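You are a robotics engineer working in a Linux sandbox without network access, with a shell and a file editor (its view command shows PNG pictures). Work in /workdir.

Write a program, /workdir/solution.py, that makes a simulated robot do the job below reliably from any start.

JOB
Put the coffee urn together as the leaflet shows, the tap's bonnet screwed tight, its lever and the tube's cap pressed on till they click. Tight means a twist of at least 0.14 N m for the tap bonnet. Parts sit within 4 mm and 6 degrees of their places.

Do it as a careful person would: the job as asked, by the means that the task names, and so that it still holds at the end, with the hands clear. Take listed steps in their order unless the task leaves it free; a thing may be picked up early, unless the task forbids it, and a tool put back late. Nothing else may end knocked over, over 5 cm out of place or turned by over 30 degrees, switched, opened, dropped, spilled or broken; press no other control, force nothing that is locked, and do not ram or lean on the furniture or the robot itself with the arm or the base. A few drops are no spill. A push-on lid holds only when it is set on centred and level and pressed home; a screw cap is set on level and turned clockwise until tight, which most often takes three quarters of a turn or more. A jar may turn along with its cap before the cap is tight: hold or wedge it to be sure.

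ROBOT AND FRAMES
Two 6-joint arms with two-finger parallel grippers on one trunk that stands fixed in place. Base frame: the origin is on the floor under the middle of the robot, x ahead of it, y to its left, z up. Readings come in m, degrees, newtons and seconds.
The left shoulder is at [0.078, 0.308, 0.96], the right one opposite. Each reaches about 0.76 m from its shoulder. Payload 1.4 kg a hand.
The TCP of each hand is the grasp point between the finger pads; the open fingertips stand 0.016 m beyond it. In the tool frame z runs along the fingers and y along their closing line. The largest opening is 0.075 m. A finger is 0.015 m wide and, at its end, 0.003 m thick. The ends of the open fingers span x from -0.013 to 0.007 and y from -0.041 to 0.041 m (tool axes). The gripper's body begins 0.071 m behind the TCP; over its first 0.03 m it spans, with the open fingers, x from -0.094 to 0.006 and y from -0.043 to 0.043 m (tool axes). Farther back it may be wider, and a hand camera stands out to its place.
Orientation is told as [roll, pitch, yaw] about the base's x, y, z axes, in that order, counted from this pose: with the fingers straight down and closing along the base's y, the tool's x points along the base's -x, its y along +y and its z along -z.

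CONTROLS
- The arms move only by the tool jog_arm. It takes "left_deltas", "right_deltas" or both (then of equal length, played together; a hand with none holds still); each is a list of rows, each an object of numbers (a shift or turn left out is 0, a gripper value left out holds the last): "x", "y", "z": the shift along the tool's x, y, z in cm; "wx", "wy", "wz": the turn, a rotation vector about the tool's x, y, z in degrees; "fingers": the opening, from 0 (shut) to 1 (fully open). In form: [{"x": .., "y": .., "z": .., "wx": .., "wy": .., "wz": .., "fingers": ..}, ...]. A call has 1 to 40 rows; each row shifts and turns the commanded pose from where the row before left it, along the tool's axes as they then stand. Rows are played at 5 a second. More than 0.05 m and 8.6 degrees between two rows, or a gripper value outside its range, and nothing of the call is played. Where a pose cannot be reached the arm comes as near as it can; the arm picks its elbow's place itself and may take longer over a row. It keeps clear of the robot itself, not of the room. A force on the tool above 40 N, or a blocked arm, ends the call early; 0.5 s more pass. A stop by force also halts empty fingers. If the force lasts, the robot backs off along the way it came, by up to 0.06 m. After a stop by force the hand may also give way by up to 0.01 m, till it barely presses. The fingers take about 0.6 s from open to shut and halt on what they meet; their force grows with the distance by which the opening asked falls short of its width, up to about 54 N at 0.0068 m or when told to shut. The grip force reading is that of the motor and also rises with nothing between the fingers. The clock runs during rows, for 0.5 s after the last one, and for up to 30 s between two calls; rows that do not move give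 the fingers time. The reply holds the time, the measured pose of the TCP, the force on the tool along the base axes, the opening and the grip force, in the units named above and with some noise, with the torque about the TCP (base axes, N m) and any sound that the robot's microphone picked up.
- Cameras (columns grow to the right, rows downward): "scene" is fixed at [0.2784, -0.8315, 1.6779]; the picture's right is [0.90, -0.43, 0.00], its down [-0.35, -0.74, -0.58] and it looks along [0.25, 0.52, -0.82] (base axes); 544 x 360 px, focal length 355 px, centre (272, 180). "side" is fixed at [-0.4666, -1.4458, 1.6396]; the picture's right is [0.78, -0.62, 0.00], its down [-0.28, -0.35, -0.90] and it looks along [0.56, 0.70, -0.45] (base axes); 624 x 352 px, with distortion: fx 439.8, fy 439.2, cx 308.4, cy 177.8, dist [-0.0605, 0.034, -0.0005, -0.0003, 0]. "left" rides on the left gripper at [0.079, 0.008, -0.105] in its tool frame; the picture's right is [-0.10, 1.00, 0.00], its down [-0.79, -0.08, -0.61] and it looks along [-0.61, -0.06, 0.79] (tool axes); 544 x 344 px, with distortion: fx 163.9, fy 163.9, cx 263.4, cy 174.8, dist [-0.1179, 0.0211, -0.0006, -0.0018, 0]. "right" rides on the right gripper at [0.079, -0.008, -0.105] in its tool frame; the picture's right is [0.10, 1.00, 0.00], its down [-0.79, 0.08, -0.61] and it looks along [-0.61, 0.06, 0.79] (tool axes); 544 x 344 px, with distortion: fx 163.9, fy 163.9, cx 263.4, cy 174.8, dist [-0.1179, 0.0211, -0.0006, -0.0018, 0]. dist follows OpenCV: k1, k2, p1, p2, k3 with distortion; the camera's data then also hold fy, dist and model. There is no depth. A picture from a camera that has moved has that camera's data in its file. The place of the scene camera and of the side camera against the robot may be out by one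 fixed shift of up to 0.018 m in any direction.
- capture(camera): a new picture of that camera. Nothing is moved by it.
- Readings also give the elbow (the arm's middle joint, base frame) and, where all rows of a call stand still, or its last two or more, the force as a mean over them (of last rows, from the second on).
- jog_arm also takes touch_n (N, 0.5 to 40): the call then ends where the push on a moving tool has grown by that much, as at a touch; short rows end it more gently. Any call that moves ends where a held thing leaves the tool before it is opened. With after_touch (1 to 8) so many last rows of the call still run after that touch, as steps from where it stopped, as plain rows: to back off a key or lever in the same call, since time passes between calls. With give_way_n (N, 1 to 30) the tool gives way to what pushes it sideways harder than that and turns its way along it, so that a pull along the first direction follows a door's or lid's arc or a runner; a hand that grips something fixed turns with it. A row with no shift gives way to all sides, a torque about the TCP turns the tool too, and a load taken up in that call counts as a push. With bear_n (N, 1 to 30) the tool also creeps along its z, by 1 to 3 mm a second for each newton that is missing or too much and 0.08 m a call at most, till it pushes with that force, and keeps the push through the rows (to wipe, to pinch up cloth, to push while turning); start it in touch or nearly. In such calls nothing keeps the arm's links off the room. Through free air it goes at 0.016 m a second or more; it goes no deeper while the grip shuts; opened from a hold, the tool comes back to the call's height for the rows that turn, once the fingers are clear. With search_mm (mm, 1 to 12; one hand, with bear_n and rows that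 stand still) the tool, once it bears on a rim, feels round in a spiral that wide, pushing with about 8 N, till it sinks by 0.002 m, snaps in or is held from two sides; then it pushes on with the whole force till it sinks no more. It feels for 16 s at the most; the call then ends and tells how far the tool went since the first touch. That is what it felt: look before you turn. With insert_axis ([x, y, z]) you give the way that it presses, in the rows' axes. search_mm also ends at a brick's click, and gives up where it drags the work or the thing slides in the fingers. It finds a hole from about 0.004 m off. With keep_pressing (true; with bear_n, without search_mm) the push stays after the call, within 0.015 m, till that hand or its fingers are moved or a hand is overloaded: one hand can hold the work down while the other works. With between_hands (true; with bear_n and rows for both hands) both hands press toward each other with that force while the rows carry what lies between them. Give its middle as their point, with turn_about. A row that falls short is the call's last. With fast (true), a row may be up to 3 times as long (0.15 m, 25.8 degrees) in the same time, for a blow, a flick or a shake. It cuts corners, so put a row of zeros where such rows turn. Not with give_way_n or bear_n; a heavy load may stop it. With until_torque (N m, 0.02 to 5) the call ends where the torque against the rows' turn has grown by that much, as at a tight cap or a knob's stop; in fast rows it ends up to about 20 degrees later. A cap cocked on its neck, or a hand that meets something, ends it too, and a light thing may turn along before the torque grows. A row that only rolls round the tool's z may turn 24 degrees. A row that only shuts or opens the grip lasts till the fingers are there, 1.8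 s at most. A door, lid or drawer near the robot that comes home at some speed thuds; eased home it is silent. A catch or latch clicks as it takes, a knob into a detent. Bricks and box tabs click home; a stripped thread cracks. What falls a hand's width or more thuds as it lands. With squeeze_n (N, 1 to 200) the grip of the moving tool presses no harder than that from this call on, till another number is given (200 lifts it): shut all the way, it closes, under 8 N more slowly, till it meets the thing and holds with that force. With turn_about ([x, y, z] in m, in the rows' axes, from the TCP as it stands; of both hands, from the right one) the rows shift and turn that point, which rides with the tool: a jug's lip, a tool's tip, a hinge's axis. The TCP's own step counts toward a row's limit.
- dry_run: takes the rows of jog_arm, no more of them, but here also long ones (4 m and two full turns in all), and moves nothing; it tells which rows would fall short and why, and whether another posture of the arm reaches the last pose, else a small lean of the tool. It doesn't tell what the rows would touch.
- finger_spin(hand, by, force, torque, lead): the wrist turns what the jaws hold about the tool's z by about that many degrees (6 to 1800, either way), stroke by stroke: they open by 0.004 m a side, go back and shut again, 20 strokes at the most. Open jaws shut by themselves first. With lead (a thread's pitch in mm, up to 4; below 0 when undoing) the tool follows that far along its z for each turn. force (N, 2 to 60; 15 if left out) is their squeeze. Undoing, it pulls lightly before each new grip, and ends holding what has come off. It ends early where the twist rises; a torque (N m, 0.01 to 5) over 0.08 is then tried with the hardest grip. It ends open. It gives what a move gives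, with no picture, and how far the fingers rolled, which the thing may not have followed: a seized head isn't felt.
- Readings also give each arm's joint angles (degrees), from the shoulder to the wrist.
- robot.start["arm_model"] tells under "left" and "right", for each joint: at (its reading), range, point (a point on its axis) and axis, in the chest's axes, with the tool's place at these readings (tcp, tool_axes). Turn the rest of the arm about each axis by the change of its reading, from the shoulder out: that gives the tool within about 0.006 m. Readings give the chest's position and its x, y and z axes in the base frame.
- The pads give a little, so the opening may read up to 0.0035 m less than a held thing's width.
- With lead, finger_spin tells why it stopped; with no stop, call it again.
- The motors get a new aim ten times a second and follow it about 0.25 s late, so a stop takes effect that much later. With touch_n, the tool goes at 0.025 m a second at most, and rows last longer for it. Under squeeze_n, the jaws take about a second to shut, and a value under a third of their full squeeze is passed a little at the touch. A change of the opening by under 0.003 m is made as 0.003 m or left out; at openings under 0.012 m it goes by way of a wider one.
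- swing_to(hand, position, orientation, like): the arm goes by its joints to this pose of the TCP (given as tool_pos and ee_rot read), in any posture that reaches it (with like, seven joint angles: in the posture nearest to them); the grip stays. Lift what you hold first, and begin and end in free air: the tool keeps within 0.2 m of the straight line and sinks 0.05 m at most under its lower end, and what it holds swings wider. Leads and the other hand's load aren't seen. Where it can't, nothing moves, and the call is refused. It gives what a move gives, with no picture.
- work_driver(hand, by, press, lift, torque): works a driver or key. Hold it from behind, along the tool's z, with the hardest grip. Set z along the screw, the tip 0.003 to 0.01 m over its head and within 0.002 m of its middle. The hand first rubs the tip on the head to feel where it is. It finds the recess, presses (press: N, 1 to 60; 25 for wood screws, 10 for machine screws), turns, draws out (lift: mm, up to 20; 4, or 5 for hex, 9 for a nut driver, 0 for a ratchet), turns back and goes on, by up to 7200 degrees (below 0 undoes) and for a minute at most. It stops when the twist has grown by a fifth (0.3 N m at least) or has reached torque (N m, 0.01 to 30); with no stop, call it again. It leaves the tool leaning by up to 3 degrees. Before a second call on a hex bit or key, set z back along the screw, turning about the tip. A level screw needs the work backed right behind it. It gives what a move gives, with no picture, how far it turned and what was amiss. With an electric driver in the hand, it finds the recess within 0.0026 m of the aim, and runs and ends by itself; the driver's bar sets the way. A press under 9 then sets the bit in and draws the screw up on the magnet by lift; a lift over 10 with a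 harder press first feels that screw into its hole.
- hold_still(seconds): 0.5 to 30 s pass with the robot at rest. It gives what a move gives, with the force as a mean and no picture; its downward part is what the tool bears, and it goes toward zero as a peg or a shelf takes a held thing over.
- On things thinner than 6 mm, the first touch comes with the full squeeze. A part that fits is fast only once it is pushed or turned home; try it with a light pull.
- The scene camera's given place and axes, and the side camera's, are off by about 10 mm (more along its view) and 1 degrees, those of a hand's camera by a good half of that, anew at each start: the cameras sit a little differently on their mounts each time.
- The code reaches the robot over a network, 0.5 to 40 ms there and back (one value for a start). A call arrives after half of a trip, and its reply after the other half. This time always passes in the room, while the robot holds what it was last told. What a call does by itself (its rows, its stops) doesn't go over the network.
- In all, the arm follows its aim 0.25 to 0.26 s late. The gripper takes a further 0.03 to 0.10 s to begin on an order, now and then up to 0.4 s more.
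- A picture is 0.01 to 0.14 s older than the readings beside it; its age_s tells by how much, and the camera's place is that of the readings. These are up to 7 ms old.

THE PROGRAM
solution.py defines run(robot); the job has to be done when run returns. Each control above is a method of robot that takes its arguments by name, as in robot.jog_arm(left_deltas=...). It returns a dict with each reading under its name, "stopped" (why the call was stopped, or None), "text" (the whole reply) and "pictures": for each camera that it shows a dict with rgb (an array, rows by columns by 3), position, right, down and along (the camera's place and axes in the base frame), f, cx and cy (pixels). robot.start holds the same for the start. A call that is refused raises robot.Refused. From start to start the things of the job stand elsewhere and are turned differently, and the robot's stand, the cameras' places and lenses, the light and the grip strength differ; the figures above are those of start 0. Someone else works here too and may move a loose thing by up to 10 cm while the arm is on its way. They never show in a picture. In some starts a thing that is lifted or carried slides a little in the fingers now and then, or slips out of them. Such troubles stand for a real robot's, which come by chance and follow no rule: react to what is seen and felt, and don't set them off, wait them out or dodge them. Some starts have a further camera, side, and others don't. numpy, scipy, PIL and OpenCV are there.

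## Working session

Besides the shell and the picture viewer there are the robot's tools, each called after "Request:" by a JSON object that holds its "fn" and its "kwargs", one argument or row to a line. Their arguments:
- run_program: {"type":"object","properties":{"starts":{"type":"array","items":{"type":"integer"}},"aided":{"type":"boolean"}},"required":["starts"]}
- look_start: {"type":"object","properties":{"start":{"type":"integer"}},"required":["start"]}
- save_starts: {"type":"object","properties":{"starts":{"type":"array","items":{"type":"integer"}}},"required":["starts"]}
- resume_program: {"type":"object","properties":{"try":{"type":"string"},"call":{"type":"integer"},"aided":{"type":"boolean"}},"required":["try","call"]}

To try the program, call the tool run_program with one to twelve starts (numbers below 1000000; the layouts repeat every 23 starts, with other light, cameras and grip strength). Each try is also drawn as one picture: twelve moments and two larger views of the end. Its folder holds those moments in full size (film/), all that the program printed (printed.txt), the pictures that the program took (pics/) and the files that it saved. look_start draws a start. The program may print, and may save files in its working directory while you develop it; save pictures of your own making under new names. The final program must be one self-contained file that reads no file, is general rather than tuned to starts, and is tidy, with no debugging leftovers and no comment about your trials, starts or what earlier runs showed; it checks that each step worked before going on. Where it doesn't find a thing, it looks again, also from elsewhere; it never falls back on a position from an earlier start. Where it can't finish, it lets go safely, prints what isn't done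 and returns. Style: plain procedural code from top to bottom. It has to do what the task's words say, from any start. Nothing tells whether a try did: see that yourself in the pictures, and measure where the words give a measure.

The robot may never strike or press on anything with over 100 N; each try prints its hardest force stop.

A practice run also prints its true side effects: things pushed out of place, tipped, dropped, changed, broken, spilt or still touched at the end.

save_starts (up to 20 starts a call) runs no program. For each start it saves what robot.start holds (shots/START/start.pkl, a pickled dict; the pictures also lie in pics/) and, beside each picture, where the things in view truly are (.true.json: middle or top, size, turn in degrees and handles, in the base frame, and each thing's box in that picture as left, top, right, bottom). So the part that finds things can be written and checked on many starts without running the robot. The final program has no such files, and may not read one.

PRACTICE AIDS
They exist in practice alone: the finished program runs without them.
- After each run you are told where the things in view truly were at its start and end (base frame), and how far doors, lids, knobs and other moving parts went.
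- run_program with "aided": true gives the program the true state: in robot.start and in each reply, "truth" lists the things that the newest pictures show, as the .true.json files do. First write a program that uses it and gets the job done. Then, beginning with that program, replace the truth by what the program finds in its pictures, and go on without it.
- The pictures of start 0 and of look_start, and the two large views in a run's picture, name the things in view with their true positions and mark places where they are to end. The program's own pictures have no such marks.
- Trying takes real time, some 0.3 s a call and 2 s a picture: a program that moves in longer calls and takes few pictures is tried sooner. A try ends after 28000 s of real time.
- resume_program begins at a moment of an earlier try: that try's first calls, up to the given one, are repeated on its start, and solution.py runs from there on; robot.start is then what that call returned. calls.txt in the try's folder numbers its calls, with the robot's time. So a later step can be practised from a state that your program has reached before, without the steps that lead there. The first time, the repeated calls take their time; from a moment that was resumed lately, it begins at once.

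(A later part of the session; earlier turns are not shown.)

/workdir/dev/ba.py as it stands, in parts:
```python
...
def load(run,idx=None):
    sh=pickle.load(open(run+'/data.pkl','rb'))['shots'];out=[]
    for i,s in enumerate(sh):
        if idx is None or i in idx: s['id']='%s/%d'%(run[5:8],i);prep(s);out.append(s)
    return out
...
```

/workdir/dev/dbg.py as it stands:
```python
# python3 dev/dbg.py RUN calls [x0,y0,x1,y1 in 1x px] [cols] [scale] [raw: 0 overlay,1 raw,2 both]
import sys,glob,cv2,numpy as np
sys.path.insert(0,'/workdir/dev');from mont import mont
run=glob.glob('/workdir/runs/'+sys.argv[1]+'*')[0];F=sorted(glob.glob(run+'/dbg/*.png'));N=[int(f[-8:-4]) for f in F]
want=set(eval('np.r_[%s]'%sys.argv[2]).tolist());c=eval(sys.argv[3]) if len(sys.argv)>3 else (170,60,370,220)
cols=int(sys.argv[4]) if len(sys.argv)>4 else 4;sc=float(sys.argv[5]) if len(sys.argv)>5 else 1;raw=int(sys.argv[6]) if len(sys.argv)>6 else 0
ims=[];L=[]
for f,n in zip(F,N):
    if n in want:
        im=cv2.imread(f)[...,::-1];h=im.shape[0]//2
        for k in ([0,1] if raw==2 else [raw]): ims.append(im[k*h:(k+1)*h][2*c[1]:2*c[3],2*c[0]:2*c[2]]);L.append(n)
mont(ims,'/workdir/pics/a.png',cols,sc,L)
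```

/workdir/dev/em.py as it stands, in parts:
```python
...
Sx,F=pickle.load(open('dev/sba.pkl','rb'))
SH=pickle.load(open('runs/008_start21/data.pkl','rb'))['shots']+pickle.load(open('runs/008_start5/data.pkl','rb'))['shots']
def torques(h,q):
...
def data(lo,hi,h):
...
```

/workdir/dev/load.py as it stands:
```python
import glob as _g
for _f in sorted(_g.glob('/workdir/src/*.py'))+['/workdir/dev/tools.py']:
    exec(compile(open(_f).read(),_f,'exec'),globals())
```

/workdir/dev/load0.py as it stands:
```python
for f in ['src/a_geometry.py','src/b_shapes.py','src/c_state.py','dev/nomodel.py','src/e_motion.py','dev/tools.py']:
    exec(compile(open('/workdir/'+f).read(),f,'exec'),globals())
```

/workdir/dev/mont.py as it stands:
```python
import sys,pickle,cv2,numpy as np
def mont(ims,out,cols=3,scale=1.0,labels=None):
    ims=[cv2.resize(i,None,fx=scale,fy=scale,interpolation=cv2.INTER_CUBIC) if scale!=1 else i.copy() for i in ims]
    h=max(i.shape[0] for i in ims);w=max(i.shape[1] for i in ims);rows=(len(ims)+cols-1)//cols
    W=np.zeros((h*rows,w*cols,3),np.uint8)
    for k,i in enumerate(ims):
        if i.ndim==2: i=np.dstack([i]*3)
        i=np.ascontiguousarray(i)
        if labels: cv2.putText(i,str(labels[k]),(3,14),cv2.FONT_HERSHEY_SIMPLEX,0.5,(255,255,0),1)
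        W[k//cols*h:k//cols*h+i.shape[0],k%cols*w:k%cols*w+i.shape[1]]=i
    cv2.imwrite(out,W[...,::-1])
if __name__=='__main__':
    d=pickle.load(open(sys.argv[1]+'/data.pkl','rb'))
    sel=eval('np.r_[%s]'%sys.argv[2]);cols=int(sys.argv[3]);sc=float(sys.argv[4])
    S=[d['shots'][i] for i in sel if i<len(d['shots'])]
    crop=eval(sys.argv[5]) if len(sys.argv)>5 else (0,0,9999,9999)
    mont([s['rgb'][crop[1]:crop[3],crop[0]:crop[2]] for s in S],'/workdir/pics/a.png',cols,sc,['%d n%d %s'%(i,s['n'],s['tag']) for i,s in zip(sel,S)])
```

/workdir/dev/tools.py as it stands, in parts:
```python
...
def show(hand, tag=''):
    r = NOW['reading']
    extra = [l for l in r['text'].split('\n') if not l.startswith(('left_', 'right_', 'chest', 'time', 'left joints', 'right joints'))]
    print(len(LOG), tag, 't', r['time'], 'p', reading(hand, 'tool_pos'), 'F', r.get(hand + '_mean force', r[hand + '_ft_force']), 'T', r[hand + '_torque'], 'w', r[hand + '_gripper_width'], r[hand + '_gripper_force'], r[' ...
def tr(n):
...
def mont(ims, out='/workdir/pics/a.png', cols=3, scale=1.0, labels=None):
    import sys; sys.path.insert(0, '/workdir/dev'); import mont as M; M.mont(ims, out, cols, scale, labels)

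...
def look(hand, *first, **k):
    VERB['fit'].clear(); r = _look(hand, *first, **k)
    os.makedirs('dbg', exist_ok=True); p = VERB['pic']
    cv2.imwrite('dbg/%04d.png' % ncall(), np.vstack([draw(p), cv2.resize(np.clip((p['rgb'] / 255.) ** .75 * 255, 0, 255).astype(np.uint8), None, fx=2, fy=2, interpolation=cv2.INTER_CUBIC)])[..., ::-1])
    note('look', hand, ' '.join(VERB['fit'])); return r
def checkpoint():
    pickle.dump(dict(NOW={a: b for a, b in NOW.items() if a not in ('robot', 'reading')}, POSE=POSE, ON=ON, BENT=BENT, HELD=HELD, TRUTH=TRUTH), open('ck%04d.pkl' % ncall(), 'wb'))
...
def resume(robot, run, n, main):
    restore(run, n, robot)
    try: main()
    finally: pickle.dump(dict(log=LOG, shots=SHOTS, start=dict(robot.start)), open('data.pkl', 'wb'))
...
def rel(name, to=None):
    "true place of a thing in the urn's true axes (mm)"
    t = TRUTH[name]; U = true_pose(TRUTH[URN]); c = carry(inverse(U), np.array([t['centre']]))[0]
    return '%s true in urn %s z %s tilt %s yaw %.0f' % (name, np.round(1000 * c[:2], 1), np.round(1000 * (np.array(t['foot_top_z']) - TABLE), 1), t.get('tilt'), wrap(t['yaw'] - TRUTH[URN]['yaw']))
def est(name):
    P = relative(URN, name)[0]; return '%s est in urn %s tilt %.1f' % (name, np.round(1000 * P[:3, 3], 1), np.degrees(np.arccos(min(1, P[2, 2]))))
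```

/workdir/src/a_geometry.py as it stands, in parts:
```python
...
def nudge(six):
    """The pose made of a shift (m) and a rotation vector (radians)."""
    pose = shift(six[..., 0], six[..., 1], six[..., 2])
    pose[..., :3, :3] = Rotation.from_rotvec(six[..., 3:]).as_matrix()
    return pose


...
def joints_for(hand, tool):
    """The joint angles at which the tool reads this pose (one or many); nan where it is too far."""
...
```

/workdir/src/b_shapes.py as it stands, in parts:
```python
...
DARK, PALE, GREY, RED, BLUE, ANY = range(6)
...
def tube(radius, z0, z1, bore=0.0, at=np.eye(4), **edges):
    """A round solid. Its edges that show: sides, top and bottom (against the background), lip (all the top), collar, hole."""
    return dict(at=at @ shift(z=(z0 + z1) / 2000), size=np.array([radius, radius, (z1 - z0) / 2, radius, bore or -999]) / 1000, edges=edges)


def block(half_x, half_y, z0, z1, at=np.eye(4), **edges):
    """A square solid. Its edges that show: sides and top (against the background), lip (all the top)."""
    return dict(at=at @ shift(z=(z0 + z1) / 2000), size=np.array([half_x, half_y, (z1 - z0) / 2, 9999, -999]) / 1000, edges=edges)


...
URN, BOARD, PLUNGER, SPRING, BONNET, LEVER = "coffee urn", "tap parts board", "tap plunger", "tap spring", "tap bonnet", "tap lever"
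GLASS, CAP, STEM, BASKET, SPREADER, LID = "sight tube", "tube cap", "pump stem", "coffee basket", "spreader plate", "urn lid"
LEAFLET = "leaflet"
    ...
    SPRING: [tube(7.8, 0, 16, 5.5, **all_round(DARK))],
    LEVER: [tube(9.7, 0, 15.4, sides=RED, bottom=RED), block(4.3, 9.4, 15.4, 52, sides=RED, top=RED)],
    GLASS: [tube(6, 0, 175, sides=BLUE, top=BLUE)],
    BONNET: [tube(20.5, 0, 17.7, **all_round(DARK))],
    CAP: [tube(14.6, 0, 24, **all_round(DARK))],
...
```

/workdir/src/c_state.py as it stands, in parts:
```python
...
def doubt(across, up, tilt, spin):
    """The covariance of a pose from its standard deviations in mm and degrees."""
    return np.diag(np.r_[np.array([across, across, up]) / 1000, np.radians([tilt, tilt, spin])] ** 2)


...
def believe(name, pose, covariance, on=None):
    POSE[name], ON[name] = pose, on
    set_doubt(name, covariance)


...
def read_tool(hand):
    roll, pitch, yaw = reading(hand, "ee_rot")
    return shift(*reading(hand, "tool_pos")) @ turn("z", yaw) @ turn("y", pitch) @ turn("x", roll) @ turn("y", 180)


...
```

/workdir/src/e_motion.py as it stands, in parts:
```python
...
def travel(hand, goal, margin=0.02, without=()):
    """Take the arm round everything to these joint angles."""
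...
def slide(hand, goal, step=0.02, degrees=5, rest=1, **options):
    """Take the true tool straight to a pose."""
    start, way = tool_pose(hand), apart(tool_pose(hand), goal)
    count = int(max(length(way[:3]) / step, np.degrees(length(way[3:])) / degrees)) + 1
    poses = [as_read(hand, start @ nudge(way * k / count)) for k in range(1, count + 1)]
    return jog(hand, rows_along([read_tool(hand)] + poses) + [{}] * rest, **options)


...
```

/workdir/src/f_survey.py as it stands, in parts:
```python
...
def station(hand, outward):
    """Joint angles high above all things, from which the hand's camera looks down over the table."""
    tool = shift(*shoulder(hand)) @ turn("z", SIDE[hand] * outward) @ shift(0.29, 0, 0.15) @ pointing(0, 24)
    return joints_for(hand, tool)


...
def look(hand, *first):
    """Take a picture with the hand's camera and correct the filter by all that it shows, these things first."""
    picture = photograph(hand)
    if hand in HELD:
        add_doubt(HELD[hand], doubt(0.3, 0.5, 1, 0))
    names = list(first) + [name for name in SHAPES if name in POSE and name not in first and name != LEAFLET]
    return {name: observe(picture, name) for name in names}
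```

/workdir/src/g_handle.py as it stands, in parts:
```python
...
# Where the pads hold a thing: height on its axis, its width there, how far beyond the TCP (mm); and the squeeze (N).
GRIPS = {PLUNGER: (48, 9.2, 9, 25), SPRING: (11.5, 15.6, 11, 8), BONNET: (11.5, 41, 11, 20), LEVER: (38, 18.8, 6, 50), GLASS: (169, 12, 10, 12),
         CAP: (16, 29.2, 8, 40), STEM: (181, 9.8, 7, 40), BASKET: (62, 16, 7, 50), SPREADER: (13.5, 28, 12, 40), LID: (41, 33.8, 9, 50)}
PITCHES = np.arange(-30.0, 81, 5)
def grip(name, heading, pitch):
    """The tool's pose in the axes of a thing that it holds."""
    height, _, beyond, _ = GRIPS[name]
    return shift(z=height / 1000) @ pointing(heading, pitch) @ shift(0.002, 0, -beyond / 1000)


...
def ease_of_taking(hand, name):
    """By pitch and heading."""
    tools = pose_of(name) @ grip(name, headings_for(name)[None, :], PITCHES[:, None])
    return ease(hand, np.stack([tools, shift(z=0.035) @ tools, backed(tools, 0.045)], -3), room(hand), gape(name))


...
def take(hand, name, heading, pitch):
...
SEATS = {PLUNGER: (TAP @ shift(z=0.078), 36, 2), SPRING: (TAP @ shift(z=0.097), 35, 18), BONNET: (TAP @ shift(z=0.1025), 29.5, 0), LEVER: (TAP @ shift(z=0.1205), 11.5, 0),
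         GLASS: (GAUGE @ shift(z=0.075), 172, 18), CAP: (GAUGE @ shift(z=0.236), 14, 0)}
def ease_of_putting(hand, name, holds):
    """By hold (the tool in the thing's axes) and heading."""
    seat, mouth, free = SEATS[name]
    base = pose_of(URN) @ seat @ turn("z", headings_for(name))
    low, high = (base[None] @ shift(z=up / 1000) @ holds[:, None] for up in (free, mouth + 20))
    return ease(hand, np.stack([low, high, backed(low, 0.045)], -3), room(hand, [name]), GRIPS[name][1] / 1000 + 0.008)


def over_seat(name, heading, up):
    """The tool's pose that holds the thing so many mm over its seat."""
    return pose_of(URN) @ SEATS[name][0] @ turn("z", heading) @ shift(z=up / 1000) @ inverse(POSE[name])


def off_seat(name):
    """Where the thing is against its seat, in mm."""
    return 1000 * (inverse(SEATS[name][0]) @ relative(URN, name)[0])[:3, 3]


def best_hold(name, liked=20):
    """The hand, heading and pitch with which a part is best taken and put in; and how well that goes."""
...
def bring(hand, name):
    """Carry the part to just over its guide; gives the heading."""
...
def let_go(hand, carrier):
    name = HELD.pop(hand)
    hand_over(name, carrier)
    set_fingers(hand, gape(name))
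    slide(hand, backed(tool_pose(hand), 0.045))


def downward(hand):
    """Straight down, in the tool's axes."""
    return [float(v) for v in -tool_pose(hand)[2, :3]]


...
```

View /workdir/pics/a.png

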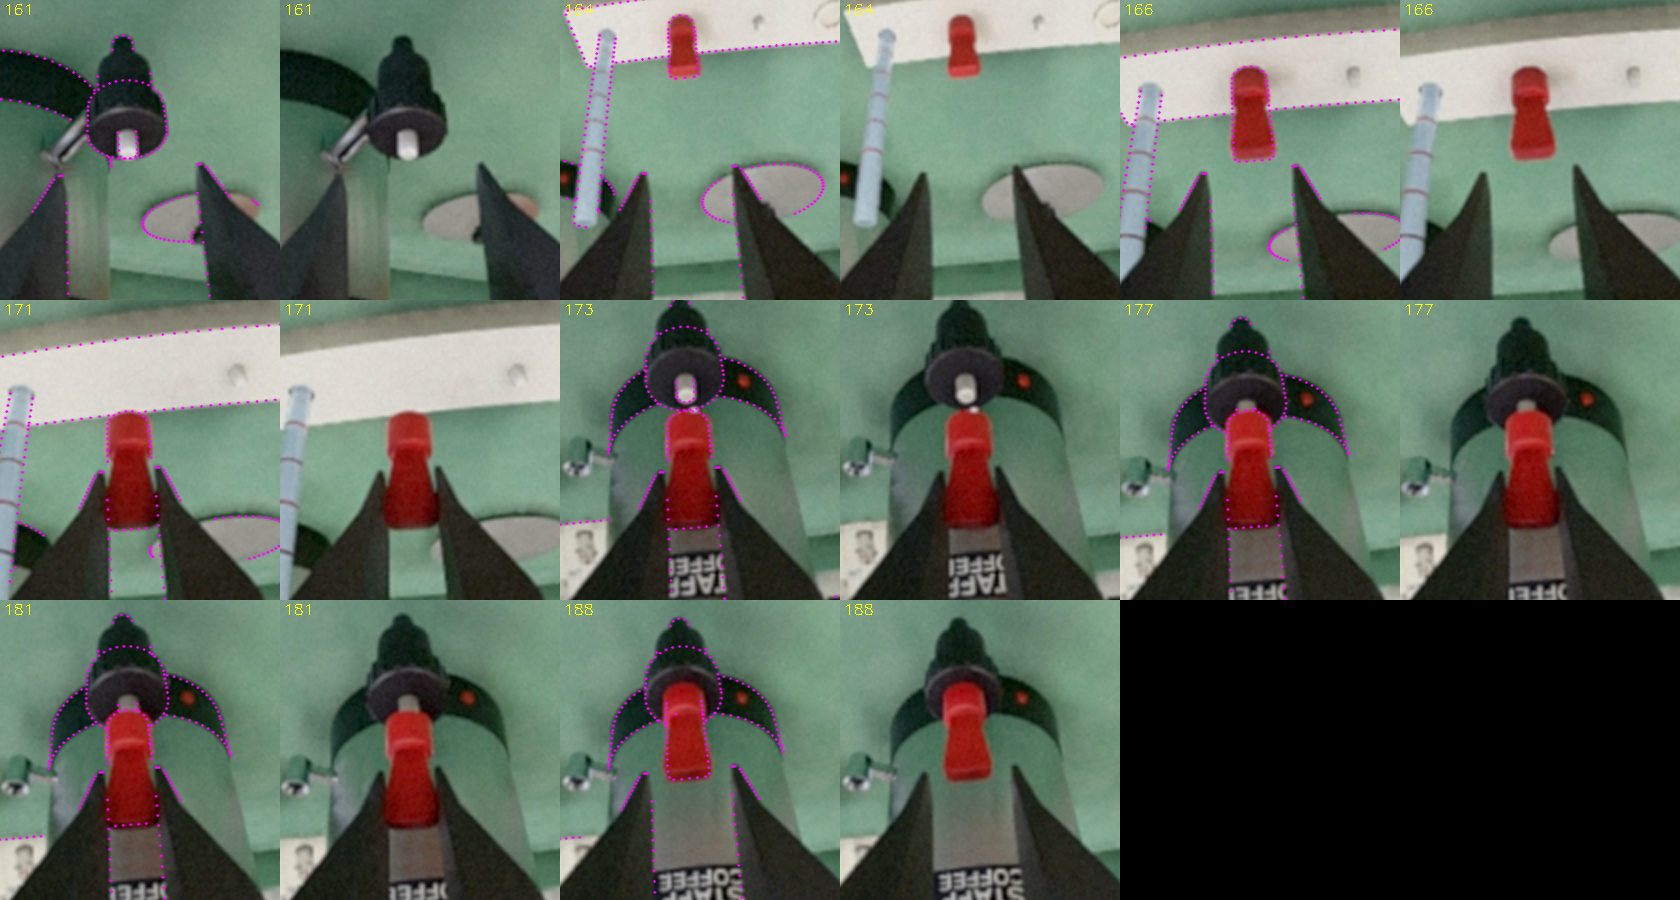

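```bash
cd /workdir; python3 - <<'E'
s=open('src/b_shapes.py').read()
s=s.replace("block(4.3, 9.4, 15.4, 52, sides=RED, top=RED)]","block(4.3, 7.9, 15.4, 28, sides=RED), block(4.3, 9.1, 28, 40, sides=RED),\n            block(4.3, 10.4, 40, 52, sides=RED, top=RED)]")
s=s.replace("BONNET: [tube(20.5, 0, 17.7,","BONNET: [tube(20.9, 0, 17.8,")
open('src/b_shapes.py','w').write(s)
s=open('src/f_survey.py').read()
s=s.replace("if name in POSE and name not in first and name != LEAFLET]","if name in POSE and name not in first + (LEAFLET,) and ON[name] != URN]")
open('src/f_survey.py','w').write(s)
s=open('src/g_handle.py').read()
s=s.replace("BONNET: (11.5, 41, 11, 20), LEVER: (38, 18.8, 6, 50)","BONNET: (11.5, 42.5, 11, 20), LEVER: (47, 21.5, 2, 50)")
open('src/g_handle.py','w').write(s)
E
cat > solution.py <<'E'
exec(open('/workdir/dev/load.py').read())
def main():
    believe(LEVER,SEATS[LEVER][0],doubt(.5,.5,1,1),URN)
    name=GLASS
    for hand in SIDE: print(hand,np.round(ease_of_taking(hand,name).max(1),1),np.round(ease_of_putting(hand,name,grip(name,0,PITCHES)).max(1),1))
    m,hand,h,p=best_hold(name); print(m,hand,h,p)
    if hand=='right': travel('left',station('left',45))
    take(hand,name,h,p); show(hand,'taken'); print(est(name),'|',rel(name)); checkpoint()
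    h=bring(hand,name); look(hand,name,URN); print(h,est(name),'|',rel(name)); checkpoint()
    for up in (160,140,80,30,18):
        slide(hand, over_seat(name,h,up), 0.004, touch_n=6); show(hand,'down'); look(hand,name,URN); print(est(name),'|',rel(name)); checkpoint()
        if off_seat(name)[2]>up+4: return
    let_go(hand,URN); look(hand,URN); print(est(name),'|',rel(name)); checkpoint()
def run(robot): resume(robot,'017',188,main)
E
sed -i "s/r\['stopped'\], extra)/(r['stopped'] or '')[:60], [e for e in extra if not e.startswith('stopped')])/" dev/tools.py
```

```text
(no output)
```

Request:
{"fn": "resume_program", "kwargs": {
  "try": "017_start18",
  "call": 188,
  "aided": true
}}

```text
start 18: the program ran to its end; ended at 337 s after 30 calls; force stops 0; side effects: none; picture: runs/018_start18/film.png
truly, at the start (base frame, m): coffee urn middle [0.599, 0.055, 0.87], turned -97.0 degrees; tap plunger middle [0.401, 0.397, 0.789], turned -92.0 degrees; tap spring middle [0.399, 0.342, 0.77], turned -92.0 degrees; sight tube middle [0.394, 0.227, 0.831], turned -92.0 degrees; pump stem middle [0.605, -0.381, 0.835], turned 54.0 degrees; coffee basket middle [0.625, -0.209, 0.775], turned 30.0 degrees; spreader plate middle [0.429, -0.224, 0.748], turned 177.0 degrees; urn lid middle [0.709, 0.364, 0.764], turned 26.0 degrees; tap bonnet middle [0.496, 0.377, 0.749], turned -167.0 degrees; tap lever middle [0.396, 0.284, 0.788], turned -92.0 degrees; tube cap middle [0.391, -0.045, 0.752], turned -22.0 degrees; tap parts board middle [0.397, 0.312, 0.756], turned -92.0 degrees
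truly, at the end (base frame, m): coffee urn middle [0.599, 0.055, 0.87], turned -97.0 degrees; sight tube middle [0.559, -0.04, 0.91], turned -75.0 degrees; pump stem middle [0.605, -0.381, 0.835], turned 54.0 degrees; coffee basket middle [0.625, -0.209, 0.775], turned 30.0 degrees; spreader plate middle [0.429, -0.224, 0.748], turned 177.0 degrees; urn lid middle [0.709, 0.364, 0.764], turned 26.0 degrees; tap bonnet middle [0.478, 0.07, 0.851], turned 101.0 degrees; tap lever middle [0.466, 0.073, 0.89], turned -98.0 degrees; tube cap middle [0.391, -0.045, 0.752], turned -22.0 degrees
left [1.8 1.8 1.7 1.7 1.6 1.6 1.5 1.7 1.9 2.  2.  2.  2.  2.  2.  2.  2.  2.  1.9 1.9 1.9 1.8 1.6] [-1.  -1.  -1.  -1.  -1.  -1.  -1.  -1.  -1.  -1.  -1.  -1.  -1.  -1.  -1.  -1.  -1.  -1.  -1.  -1.   1.9  2.   2. ]
right [-1.  -1.  -1.  -1.  -1.  -1.  -1.  -1.  -1.  -1.  -1.  -1.  -1.  -1.  -1.  -1.  -1.  -1.  -1.   1.1  1.2  1.2  1.5] [-1.  -1.  -1.  -1.  -1.  -1.  -1.  -1.  -1.  -1.  -1.  -1.  -1.  -1.  -1.  -1.  -1.  -1.   0.7  1.9  2.   2.   2. ]
2.0208265886755896 left 40.0 70.0
9 taken t 310.6 p [0.386  0.2349 0.9469] F [0.0, -0.5, -1.3] T [0.0, 0.05, 0.01] w 0.0108 24.3  []
sight tube est in urn [ 269.6 -144.5   37.7] tilt 0.2 | sight tube true in urn [ 267.3 -145.6] z [ 37. 212.] tilt 0 yaw 5
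150.0 sight tube est in urn [ 70.  99. 249.] tilt 0.4 | sight tube true in urn [ 70.8 100.3] z [246. 421.] tilt 0 yaw 20
18 down t 323.1 p [ 0.5497 -0.0347  1.1462] F [2.4, -1.9, 0.8] T [0.04, -0.01, 0.0] w 0.0108 24.4  []
sight tube est in urn [ 70.3  98.4 233.6] tilt 0.3 | sight tube true in urn [ 71.8 100.4] z [231. 406.] tilt 0 yaw 20
20 down t 325.1 p [ 0.55   -0.0361  1.1276] F [1.6, -0.5, 1.1] T [0.03, -0.02, -0.01] w 0.0108 24.5  []
sight tube est in urn [ 69.6  99.8 215.2] tilt 0.4 | sight tube true in urn [ 70.8 100.3] z [213. 388.] tilt 0 yaw 20
22 down t 329.3 p [ 0.548  -0.0359  1.0679] F [1.4, 0.3, 0.1] T [0.02, 0.0, 0.0] w 0.0108 24.4  []
sight tube est in urn [ 70.3 100.4 155.8] tilt 0.1 | sight tube true in urn [ 70.8 100.3] z [153. 328.] tilt 1 yaw 20
24 down t 332.9 p [ 0.548  -0.0358  1.0201] F [0.3, 0.7, 0.4] T [-0.03, -0.01, 0.0] w 0.0108 24.4  []
sight tube est in urn [ 69.7 100.8 107.9] tilt 0.1 | sight tube true in urn [ 70.8 100.3] z [106. 281.] tilt 1 yaw 20
26 down t 334.7 p [ 0.5474 -0.0358  1.0084] F [0.3, -0.8, 1.1] T [0.06, 0.04, 0.01] w 0.0108 24.7  []
sight tube est in urn [ 69.5 101.3  96.1] tilt 0.5 | sight tube true in urn [ 69.8 100.2] z [ 94. 270.] tilt 1 yaw 20
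sight tube est in urn [ 69.7 101.3  96.2] tilt 0.4 | sight tube true in urn [70.  99.2] z [ 83. 258.] tilt 0 yaw 22
```

```bash
cd /workdir; python3 dev/dbg.py 018 200:299 "(150,0,390,220)" 4 .8 0; python3 - <<'E'
import pickle,glob
d=pickle.load(open(glob.glob('runs/018*/data.pkl')[0],'rb'))
last=None
for n,c,k,r in d['log']:
    for t in r.get('truth') or []:
        if t['name']=='tap lever' and t!=last: print(n+188,c,r.get('time'),t);last=t
E
```

```text
189 jog_arm 300.4 {'name': 'tap lever', 'centre': [0.466, 0.073, 0.89], 'size': [0.022, 0.021, 0.052], 'yaw': -97.0, 'tilt': 27, 'foot_top_z': [0.862, 0.918]}
212 jog_arm 332.9 {'name': 'tap lever', 'centre': [0.466, 0.073, 0.89], 'size': [0.022, 0.021, 0.052], 'yaw': -98.0, 'tilt': 27, 'foot_top_z': [0.862, 0.918]}
```

View /workdir/pics/a.png

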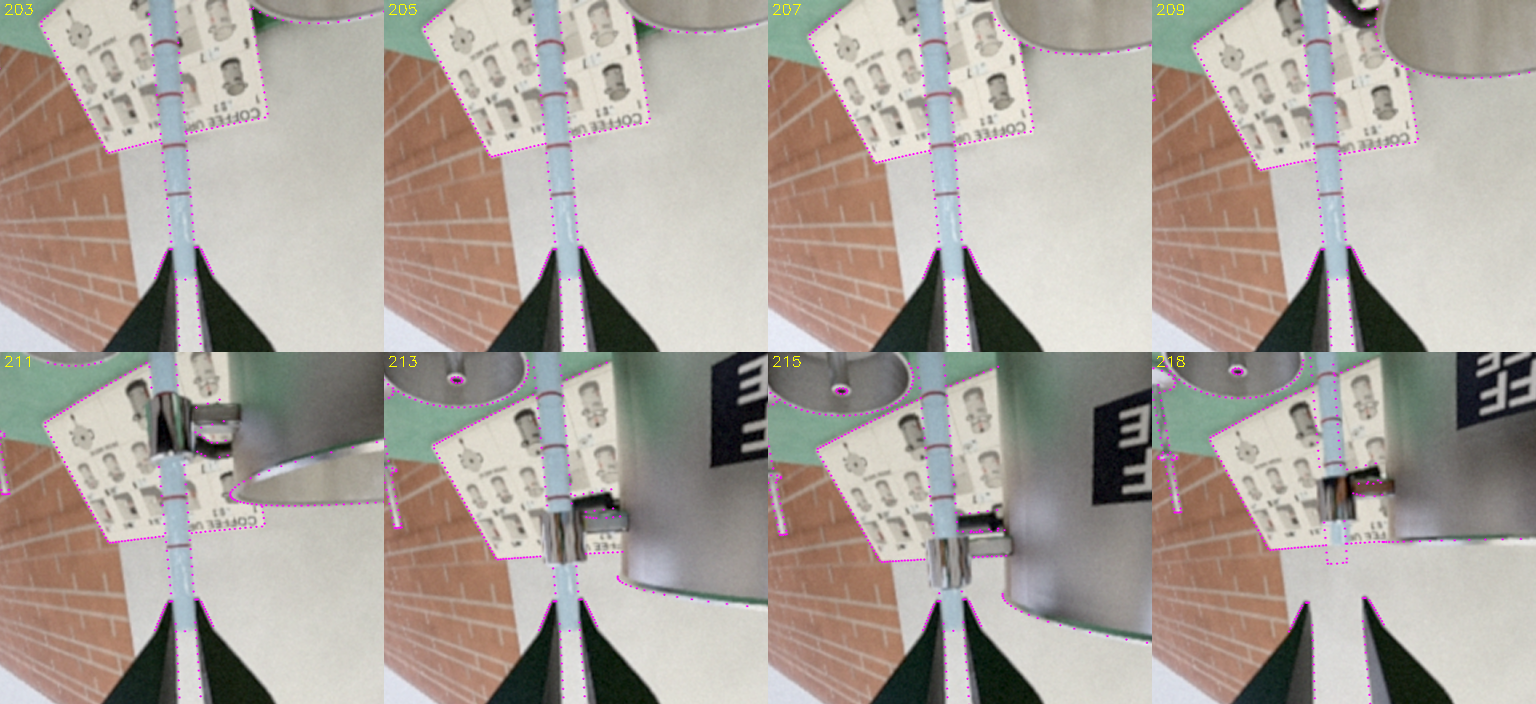

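View /workdir/runs/018_start18/film.png

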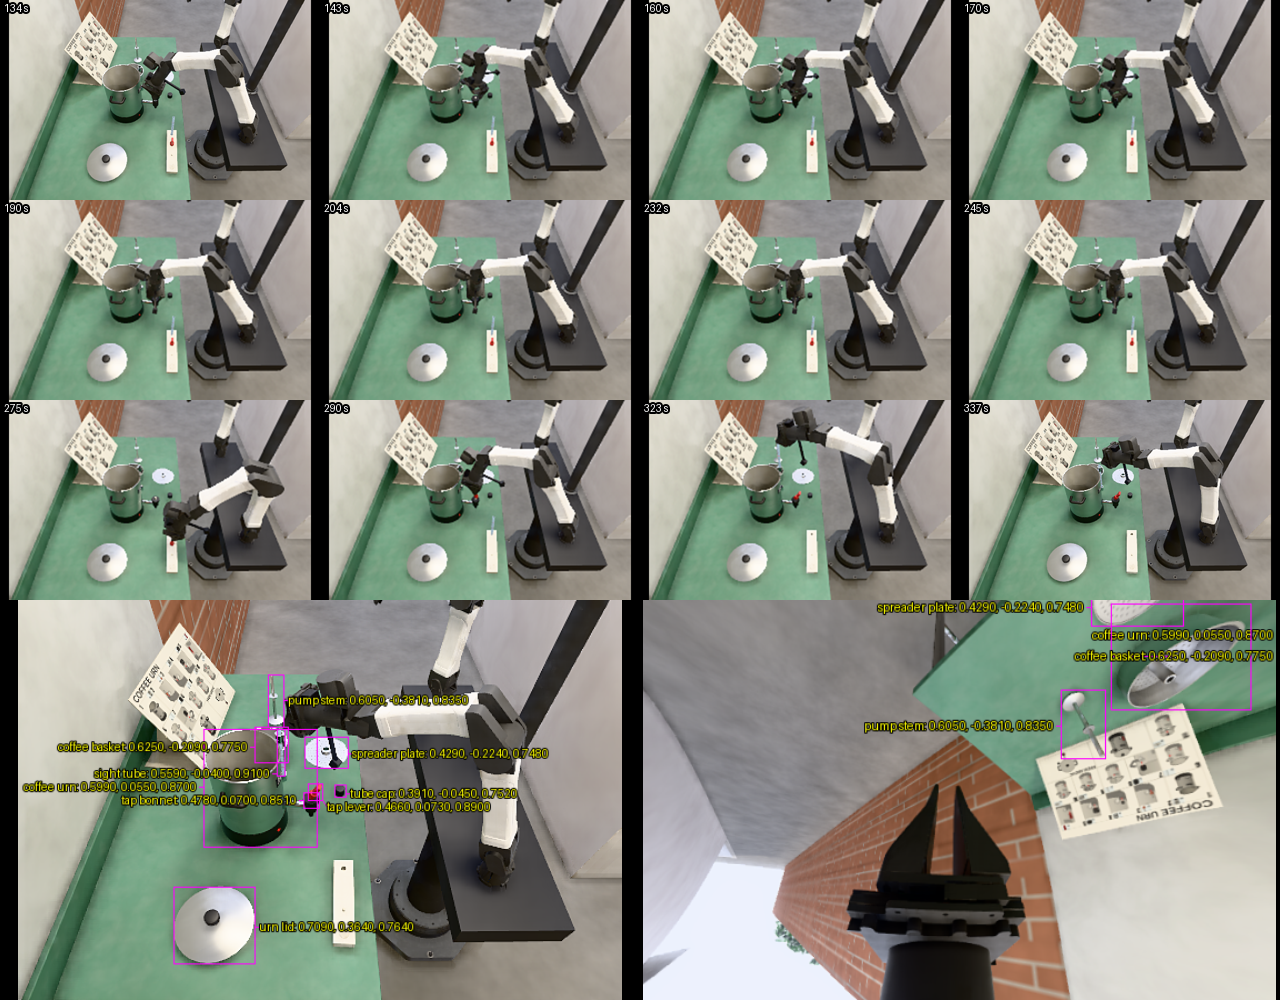

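```bash
cd /workdir; ls runs/018*/pics | tr '\n' ' '; python3 - <<'E'
import pickle,glob,sys
sys.path.insert(0,'dev');from mont import mont
d=pickle.load(open(glob.glob('runs/018*/data.pkl')[0],'rb'));e=pickle.load(open(glob.glob('runs/017*/data.pkl')[0],'rb'))
print([t for t in d['start']['truth'] if 'lever' in t['name']], list(d['start']['pictures']), d['start'].get('time'))
for n,c,k,r in e['log'][-7:]: print(n+89,c,{a:b for a,b in k.items() if 'delta' not in a},r.get('time'),r.get('left_tool_pos'),[t for t in r.get('truth') or [] if 'lever' in t['name']])
for n,c,k,r in d['log'][:2]: print(n+188,c,r.get('time'),r.get('left_tool_pos'))
mont([e['shots'][-1]['rgb'][50:220,180:350],d['start']['pictures']['left']['rgb'][50:220,180:350]],'pics/a.png',2,3)
E
tail -40 runs/018*/calls.txt | head -12; grep -n "^18[0-8] " runs/017*/calls.txt
```

```text
223_left.json 223_left.png 226_left.json 226_left.png 229_left.json 229_left.png 233_left.json 233_left.png 235_left.json 235_left.png 239_left.json 239_left.png 241_left.json 241_left.png 244_left.json 244_left.png 246_left.json 246_left.png 248_left.json 248_left.png 250_left.json 250_left.png 252_left.json 252_left.png 255_left.json 255_left.png [{'name': 'tap lever', 'centre': [0.466, 0.073, 0.89], 'size': [0.022, 0.021, 0.052], 'yaw': -97.0, 'tilt': 27, 'foot_top_z': [0.862, 0.918]}] ['left'] 299.2
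182 jog_arm {'touch_n': 4} 291.8 [0.4774, 0.0681, 0.9143] [{'name': 'tap lever', 'centre': [0.479, 0.07, 0.896], 'size': [0.022, 0.021, 0.052], 'yaw': -97.0, 'tilt': 4, 'foot_top_z': [0.869, 0.923]}]
183 jog_arm {'bear_n': 8, 'insert_axis': [0.3584315849879715, -0.01110169885588073, 0.9334899845019899]} 293.6 [0.4782, 0.0678, 0.9048] [{'name': 'tap lever', 'centre': [0.48, 0.069, 0.888], 'size': [0.022, 0.021, 0.052], 'yaw': -97.0, 'tilt': 4, 'foot_top_z': [0.861, 0.915]}]
184 jog_arm {'bear_n': 14, 'insert_axis': [0.36488114040323333, -0.007893049118492352, 0.931020651303531]} 295.3 [0.479, 0.0675, 0.9029] [{'name': 'tap lever', 'centre': [0.481, 0.069, 0.887], 'size': [0.022, 0.021, 0.052], 'yaw': -97.0, 'tilt': 5, 'foot_top_z': [0.86, 0.914]}]
185 jog_arm {'bear_n': 20, 'insert_axis': [0.37135387083631316, -0.0079712014453558, 0.9284571947927412]} 297.0 [0.4794, 0.0674, 0.9018] [{'name': 'tap lever', 'centre': [0.481, 0.069, 0.887], 'size': [0.022, 0.021, 0.052], 'yaw': -97.0, 'tilt': 6, 'foot_top_z': [0.86, 0.914]}]
186 jog_arm {} 298.8 [0.4801, 0.0674, 0.9047] [{'name': 'tap lever', 'centre': [0.477, 0.071, 0.887], 'size': [0.022, 0.021, 0.052], 'yaw': -98.0, 'tilt': 0, 'foot_top_z': [0.861, 0.913]}]
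187 jog_arm {} 300.1 [0.4702, 0.0692, 0.9324] [{'name': 'tap lever', 'centre': [0.477, 0.071, 0.887], 'size': [0.022, 0.021, 0.052], 'yaw': -98.0, 'tilt': 0, 'foot_top_z': [0.861, 0.913]}]
188 capture {'camera': 'left'} None None [{'name': 'tap lever', 'centre': [0.477, 0.071, 0.887], 'size': [0.022, 0.021, 0.052], 'yaw': -98.0, 'tilt': 0, 'foot_top_z': [0.861, 0.913]}]
189 jog_arm 300.4 [0.4706, 0.0691, 0.9296]
190 jog_arm 303.7 [0.3412, 0.2944, 1.0184]
179 289.3 s jog_arm
180 290.2 s jog_arm
181 290.2 s capture
182 291.8 s jog_arm
183 293.5 s jog_arm
184 295.2 s jog_arm
185 297.0 s jog_arm
186 297.9 s jog_arm
187 299.2 s jog_arm
188 299.2 s capture
189 300.4 s jog_arm
190 303.7 s jog_arm
180:180 290.2 s jog_arm
181:181 290.2 s capture
182:182 291.8 s jog_arm
183:183 293.6 s jog_arm
184:184 295.3 s jog_arm
185:185 297.0 s jog_arm
186:186 298.8 s jog_arm
187:187 300.1 s jog_arm
188:188 300.1 s capture
```

View /workdir/pics/a.png

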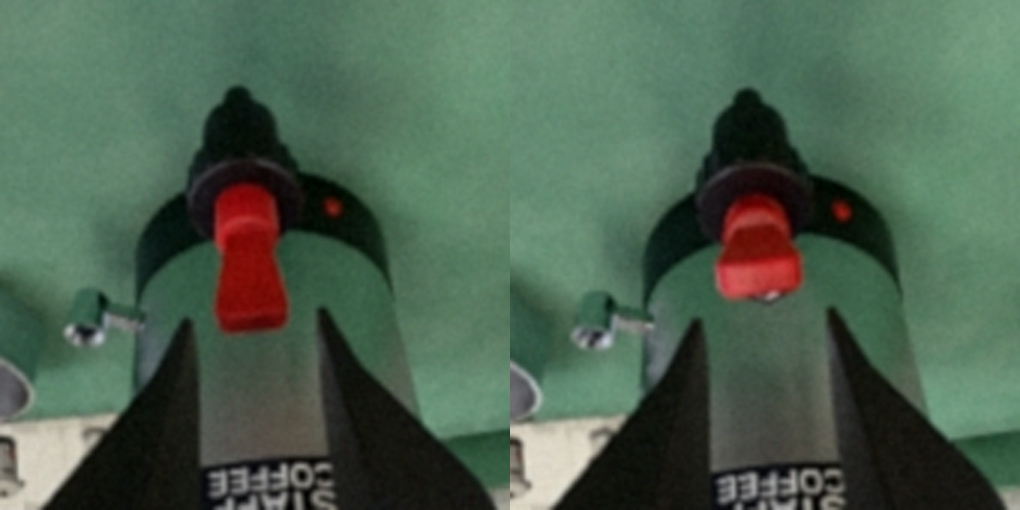

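```bash
cd /workdir; python3 - <<'E'
import pickle,glob,sys
e=pickle.load(open(glob.glob('runs/017*/data.pkl')[0],'rb'))
for n,c,k,r in e['log'][-23:-7]: print(n+89,c,len(k.get('left_deltas',[])),r.get('time'),r.get('left_tool_pos'),r.get('left_ee_rot'),r.get('left_gripper_width'),[(t['centre'],t['tilt']) for t in r.get('truth') or [] if 'lever' in t['name']])
print(e['log'][-4][3]['text'][-300:]);print(e['log'][-5][3]['text'][:300])
E
cat > solution.py <<'E'
exec(open('/workdir/dev/load.py').read())
def main():
    name=LEVER; hand='left'
    GRIPS[LEVER]=(9,19.4,9,50)
    m,hand,h,p=best_hold(name,45); print(m,hand,h,p)
    take(hand,name,h,p); show(hand,'taken'); print(est(name),'|',rel(name)); checkpoint()
    h=bring(hand,name); look(hand,name,URN); print(h,est(name),'|',rel(name)); checkpoint()
    slide(hand, over_seat(name,h,2), 0.004, touch_n=6); show(hand,'down'); print(est(name),'|',rel(name)); checkpoint()
    for f in (6,9,12,15):
        r=jog(hand,[{}]*4,bear_n=f,insert_axis=downward(hand)); show(hand,'bear'); print(est(name),'|',rel(name),rel(PLUNGER))
        if 'snap' in r['text']: break
    look(hand,name); let_go(hand,URN); look(hand,URN,name); print(est(name),'|',rel(name)); checkpoint()
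def run(robot): resume(robot,'017',161,main)
E
```

```text
166 capture 0 None None None None [([0.396, 0.284, 0.788], 0)]
167 jog_arm 4 276.6 [0.3905, 0.2833, 0.8047] [0.0, -25.8, -3.2] 0.0363 [([0.396, 0.284, 0.788], 0)]
168 jog_arm 2 277.6 [0.3909, 0.284, 0.8056] [0.5, -25.8, -3.8] 0.0363 [([0.396, 0.284, 0.788], 0)]
169 jog_arm 1 278.7 [0.391, 0.2839, 0.8056] [0.5, -25.8, -4.1] 0.0214 [([0.396, 0.284, 0.788], 1)]
170 jog_arm 4 280.0 [0.3904, 0.2845, 0.8378] [0.5, -25.7, -4.0] 0.0214 [([0.395, 0.284, 0.82], 1)]
171 capture 0 None None None None [([0.395, 0.284, 0.82], 1)]
172 jog_arm 15 284.0 [0.4752, 0.0681, 0.9363] [0.4, -24.2, -8.1] 0.0214 [([0.478, 0.07, 0.918], 2)]
173 capture 0 None None None None [([0.478, 0.07, 0.918], 2)]
174 jog_arm 2 285.3 [0.4758, 0.069, 0.9224] [0.4, -23.6, -8.0] 0.0214 [([0.478, 0.07, 0.904], 3)]
175 jog_arm 2 286.2 [0.4764, 0.0683, 0.9209] [0.4, -23.2, -8.0] 0.0214 [([0.478, 0.07, 0.903], 3)]
176 jog_arm 2 287.1 [0.474, 0.0691, 0.9196] [0.1, -23.0, -8.0] 0.0214 [([0.476, 0.07, 0.901], 3)]
177 capture 0 None None None None [([0.476, 0.07, 0.901], 3)]
178 jog_arm 2 288.4 [0.4761, 0.0682, 0.9221] [0.2, -22.7, -7.6] 0.0214 [([0.478, 0.069, 0.904], 3)]
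179 jog_arm 2 289.3 [0.4758, 0.0687, 0.919] [0.3, -22.6, -8.0] 0.0214 [([0.478, 0.07, 0.901], 4)]
180 jog_arm 2 290.2 [0.4771, 0.0677, 0.9198] [0.3, -22.3, -8.0] 0.0214 [([0.479, 0.069, 0.902], 4)]
181 capture 0 None None None None [([0.479, 0.069, 0.902], 4)]
ght_gripper_force: 0.1
right_joint angles: [-44.7, -1.4, 0.0, 75.6, 81.9, 90.2, 0.2]
right_elbow: [0.0701, -0.309, 1.2239]
left joints allow a turn about the tool's z of: [140.0, -100.0]
chest position: [-0.0005, -0.0001, 0.9601]
chest axes: [[1.0, 0.0, 0.0004], [0.0, 1.0, 0.0], [-0.0004, 0.0, 1.0]]
time: 295.3
left_tool_pos: [0.479, 0.0675, 0.9029]
left_ee_rot: [0.1, -22.5, -7.8]
left_ft_force: [-0.2, -0.4, 15.0]
left_mean force: [-0.5, -0.12, 13.39]
left_torque: [0.05, 0.01, 0.02]
left_gripper_width: 0.0214
left_gripper_force: 44.6
left_joint angles: [30.1, 37.5, 0.0, 72.4, 49.2, 98.4, 20.7]
```

Request:
{"fn": "resume_program", "kwargs": {
  "try": "017_start18",
  "call": 161,
  "aided": true
}}

```text
start 18: the program ran to its end; ended at 299 s after 28 calls; force stops 0; side effects: none; picture: runs/019_start18/film.png
truly, at the start (base frame, m): coffee urn middle [0.599, 0.055, 0.87], turned -97.0 degrees; tap plunger middle [0.401, 0.397, 0.789], turned -92.0 degrees; tap spring middle [0.399, 0.342, 0.77], turned -92.0 degrees; sight tube middle [0.394, 0.227, 0.831], turned -92.0 degrees; pump stem middle [0.605, -0.381, 0.835], turned 54.0 degrees; coffee basket middle [0.625, -0.209, 0.775], turned 30.0 degrees; spreader plate middle [0.429, -0.224, 0.748], turned 177.0 degrees; urn lid middle [0.709, 0.364, 0.764], turned 26.0 degrees; tap bonnet middle [0.496, 0.377, 0.749], turned -167.0 degrees; tap lever middle [0.396, 0.284, 0.788], turned -92.0 degrees; tube cap middle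 [0.391, -0.045, 0.752], turned -22.0 degrees; tap parts board middle [0.397, 0.312, 0.756], turned -92.0 degrees
truly, at the end (base frame, m): coffee urn middle [0.599, 0.055, 0.87], turned -97.0 degrees; sight tube middle [0.398, 0.227, 0.831], turned -92.0 degrees; pump stem middle [0.605, -0.381, 0.835], turned 54.0 degrees; coffee basket middle [0.625, -0.209, 0.775], turned 30.0 degrees; spreader plate middle [0.429, -0.224, 0.748], turned 177.0 degrees; urn lid middle [0.709, 0.364, 0.764], turned 26.0 degrees; tap bonnet middle [0.478, 0.07, 0.851], turned 101.0 degrees; tap lever middle [0.478, 0.07, 0.888], turned -95.0 degrees; tube cap middle [0.391, -0.045, 0.752], turned -22.0 degrees; tap parts board middle [0.4, 0.312, 0.756], turned -92.0 degrees
1.556928380458413 left 0.0 35.0
11 taken t 280.8 p [0.386  0.285  0.8103] F [0.2, -0.3, -1.9] T [0.03, -0.05, 0.0] w 0.02 43.7  []
tap lever est in urn [ 277.9 -200.6   52. ] tilt 1.3 | tap lever true in urn [ 272.2 -202.4] z [ 51. 104.] tilt 1 yaw 5
180.0 tap lever est in urn [165.4   0.  133.3] tilt 0.6 | tap lever true in urn [163.8  -0.1] z [132. 185.] tilt 1 yaw 1
20 down t 290.6 p [0.4724 0.0691 0.8897] F [-1.6, 2.0, 0.1] T [0.0, 0.0, 0.0] w 0.02 43.8 stopped in row 4 (left hand): the force on the tool changed  []
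tap lever est in urn [163.2  -0.3 131. ] tilt 0.3 | tap lever true in urn [162.7   0.7] z [131. 183.] tilt 1 yaw 1
21 bear t 291.9 p [0.4728 0.0688 0.8885] F [-2.6, 0.95, 7.09] T [-0.05, 0.02, 0.01] w 0.02 44.0  []
tap lever est in urn [162.7  -0.  129.8] tilt 0.5 | tap lever true in urn [161.7   0.6] z [130. 183.] tilt 2 yaw 1 tap plunger true in urn [163.8  -0.1] z [ 78. 132.] tilt 1 yaw 44
22 bear t 293.3 p [0.4726 0.0696 0.8874] F [-4.05, 1.17, 9.61] T [0.01, 0.05, -0.01] w 0.02 44.0  []
tap lever est in urn [163.1  -0.8 128.7] tilt 0.5 | tap lever true in urn [162.7   0.7] z [129. 182.] tilt 2 yaw 1 tap plunger true in urn [163.8  -0.1] z [ 78. 132.] tilt 1 yaw 45
23 bear t 294.6 p [0.4724 0.0697 0.8866] F [-5.34, 1.66, 12.74] T [-0.01, 0.02, 0.0] w 0.02 43.9  []
tap lever est in urn [163.3  -1.  127.9] tilt 0.6 | tap lever true in urn [162.7   0.7] z [129. 182.] tilt 2 yaw 1 tap plunger true in urn [163.8  -0.1] z [ 78. 132.] tilt 1 yaw 46
24 bear t 295.9 p [0.4718 0.0701 0.8789] F [-4.54, 1.25, 10.33] T [0.02, 0.0, 0.05] w 0.02 44.2  []
tap lever est in urn [163.9  -1.3 120.2] tilt 0.5 | tap lever true in urn [162.8  -0.3] z [121. 174.] tilt 2 yaw 1 tap plunger true in urn [163.8  -0.1] z [ 78. 132.] tilt 1 yaw 46
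tap lever est in urn [163.6  -0.4 121.4] tilt 1.2 | tap lever true in urn [163.8  -0.1] z [122. 174.] tilt 0 yaw 2
```

```bash
cd /workdir; cat > /tmp/f.py <<'E'
exec(open('/workdir/dev/load.py').read())
def series(runs,hand):
    out=[];cmd=None
    for run,last in runs:
        d=pickle.load(open(glob.glob(f'runs/{run}*/data.pkl')[0],'rb'))
        if cmd is None: NOW['reading']=d['start'];cmd=read_tool(hand);qs=[joints_for(hand,cmd)]
        for n,c,k,r in d['log'][:last]:
            if c!='jog_arm' or hand+'_deltas' not in k: continue
            if r['stopped']: return out
            q0=qs[-1]
            for row in k[hand+'_deltas']:
                cmd=cmd@nudge(np.r_[[row.get(a,0)/100 for a in 'xyz'],np.radians([row.get(a,0) for a in('wx','wy','wz')])]);qs.append(joints_for(hand,cmd))
            NOW['reading']=r;q=joints_for(hand,read_tool(hand))
            out.append((qs[-1],q,qs[-1]-q0,len(k[hand+'_deltas']),np.array(qs)))
    return out
import matplotlib;matplotlib.use('Agg');import matplotlib.pyplot as plt
fig,ax=plt.subplots(2,6,figsize=(18,7))
for row,(runs,hand) in enumerate([([('011',99),('012',99),('013',99)],'left'),([('008_start21',999)],'right')]):
    S=series(runs,hand);print(len(S))
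    for j in range(6):
        X=[];Y=[];C=[]
        for qc,q,dq,n,qs in S:
            # play operator: distance since last reversal
            z=0
            for a in np.diff(qs[:,j]): z=np.clip(z+a,-1.5,1.5)
            X.append(z);Y.append((qc-q)[j]);C.append(q[1])
        ax[row,j].scatter(X,Y,c=C,s=14);ax[row,j].grid()
plt.tight_layout();plt.savefig('pics/a.png',dpi=85)
E
python3 /tmp/f.py
```

```text
Traceback (most recent call last):
  File "/tmp/f.py", line 16, in <module>
    import matplotlib;matplotlib.use('Agg');import matplotlib.pyplot as plt
    ^^^^^^^^^^^^^^^^^
ModuleNotFoundError: No module named 'matplotlib'
```

```bash
cd /workdir; cat > dev/plot.py <<'E'
import numpy as np,cv2
from mont import mont
def scatter(X,Y,C=None,title='',w=270,h=260,line=False):
    im=np.full((h,w,3),255,np.uint8);X=np.array(X,float);Y=np.array(Y,float)
    x0,x1,y0,y1=X.min(),X.max(),Y.min(),Y.max();P=lambda x,y:(int(10+(x-x0)/(x1-x0+1e-9)*(w-20)),int(h-22-(y-y0)/(y1-y0+1e-9)*(h-44)))
    cv2.line(im,P(x0,0),P(x1,0),(200,200,200));cv2.line(im,P(0,y0),P(0,y1),(200,200,200))
    c=np.zeros(len(X)) if C is None else (np.array(C)-min(C))/(np.ptp(C)+1e-9)
    for x,y,k in zip(X,Y,c): cv2.circle(im,P(x,y),2,(int(255*k),0,int(255*(1-k))),-1)
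    cv2.putText(im,'%s y %.2f..%.2f'%(title,y0,y1),(3,13),0,.42,(0,0,0));cv2.putText(im,'x %.2f..%.2f'%(x0,x1),(3,h-5),0,.42,(0,0,0));cv2.rectangle(im,(0,0),(w-1,h-1),(0,0,0));return im
E
python3 - <<'E'
s=open('/tmp/f.py').read()
s=s.replace("import matplotlib;matplotlib.use('Agg');import matplotlib.pyplot as plt\nfig,ax=plt.subplots(2,6,figsize=(18,7))","import sys;sys.path.insert(0,'dev');from plot import scatter;I=[]")
s=s.replace("ax[row,j].scatter(X,Y,c=C,s=14);ax[row,j].grid()","I.append(scatter(X,Y,C,'j%d'%(j+1)))").replace("plt.tight_layout();plt.savefig('pics/a.png',dpi=85)","mont(I,cols=6)")
open('/tmp/f.py','w').write(s)
E
python3 /tmp/f.py
```

```text
56
44
```

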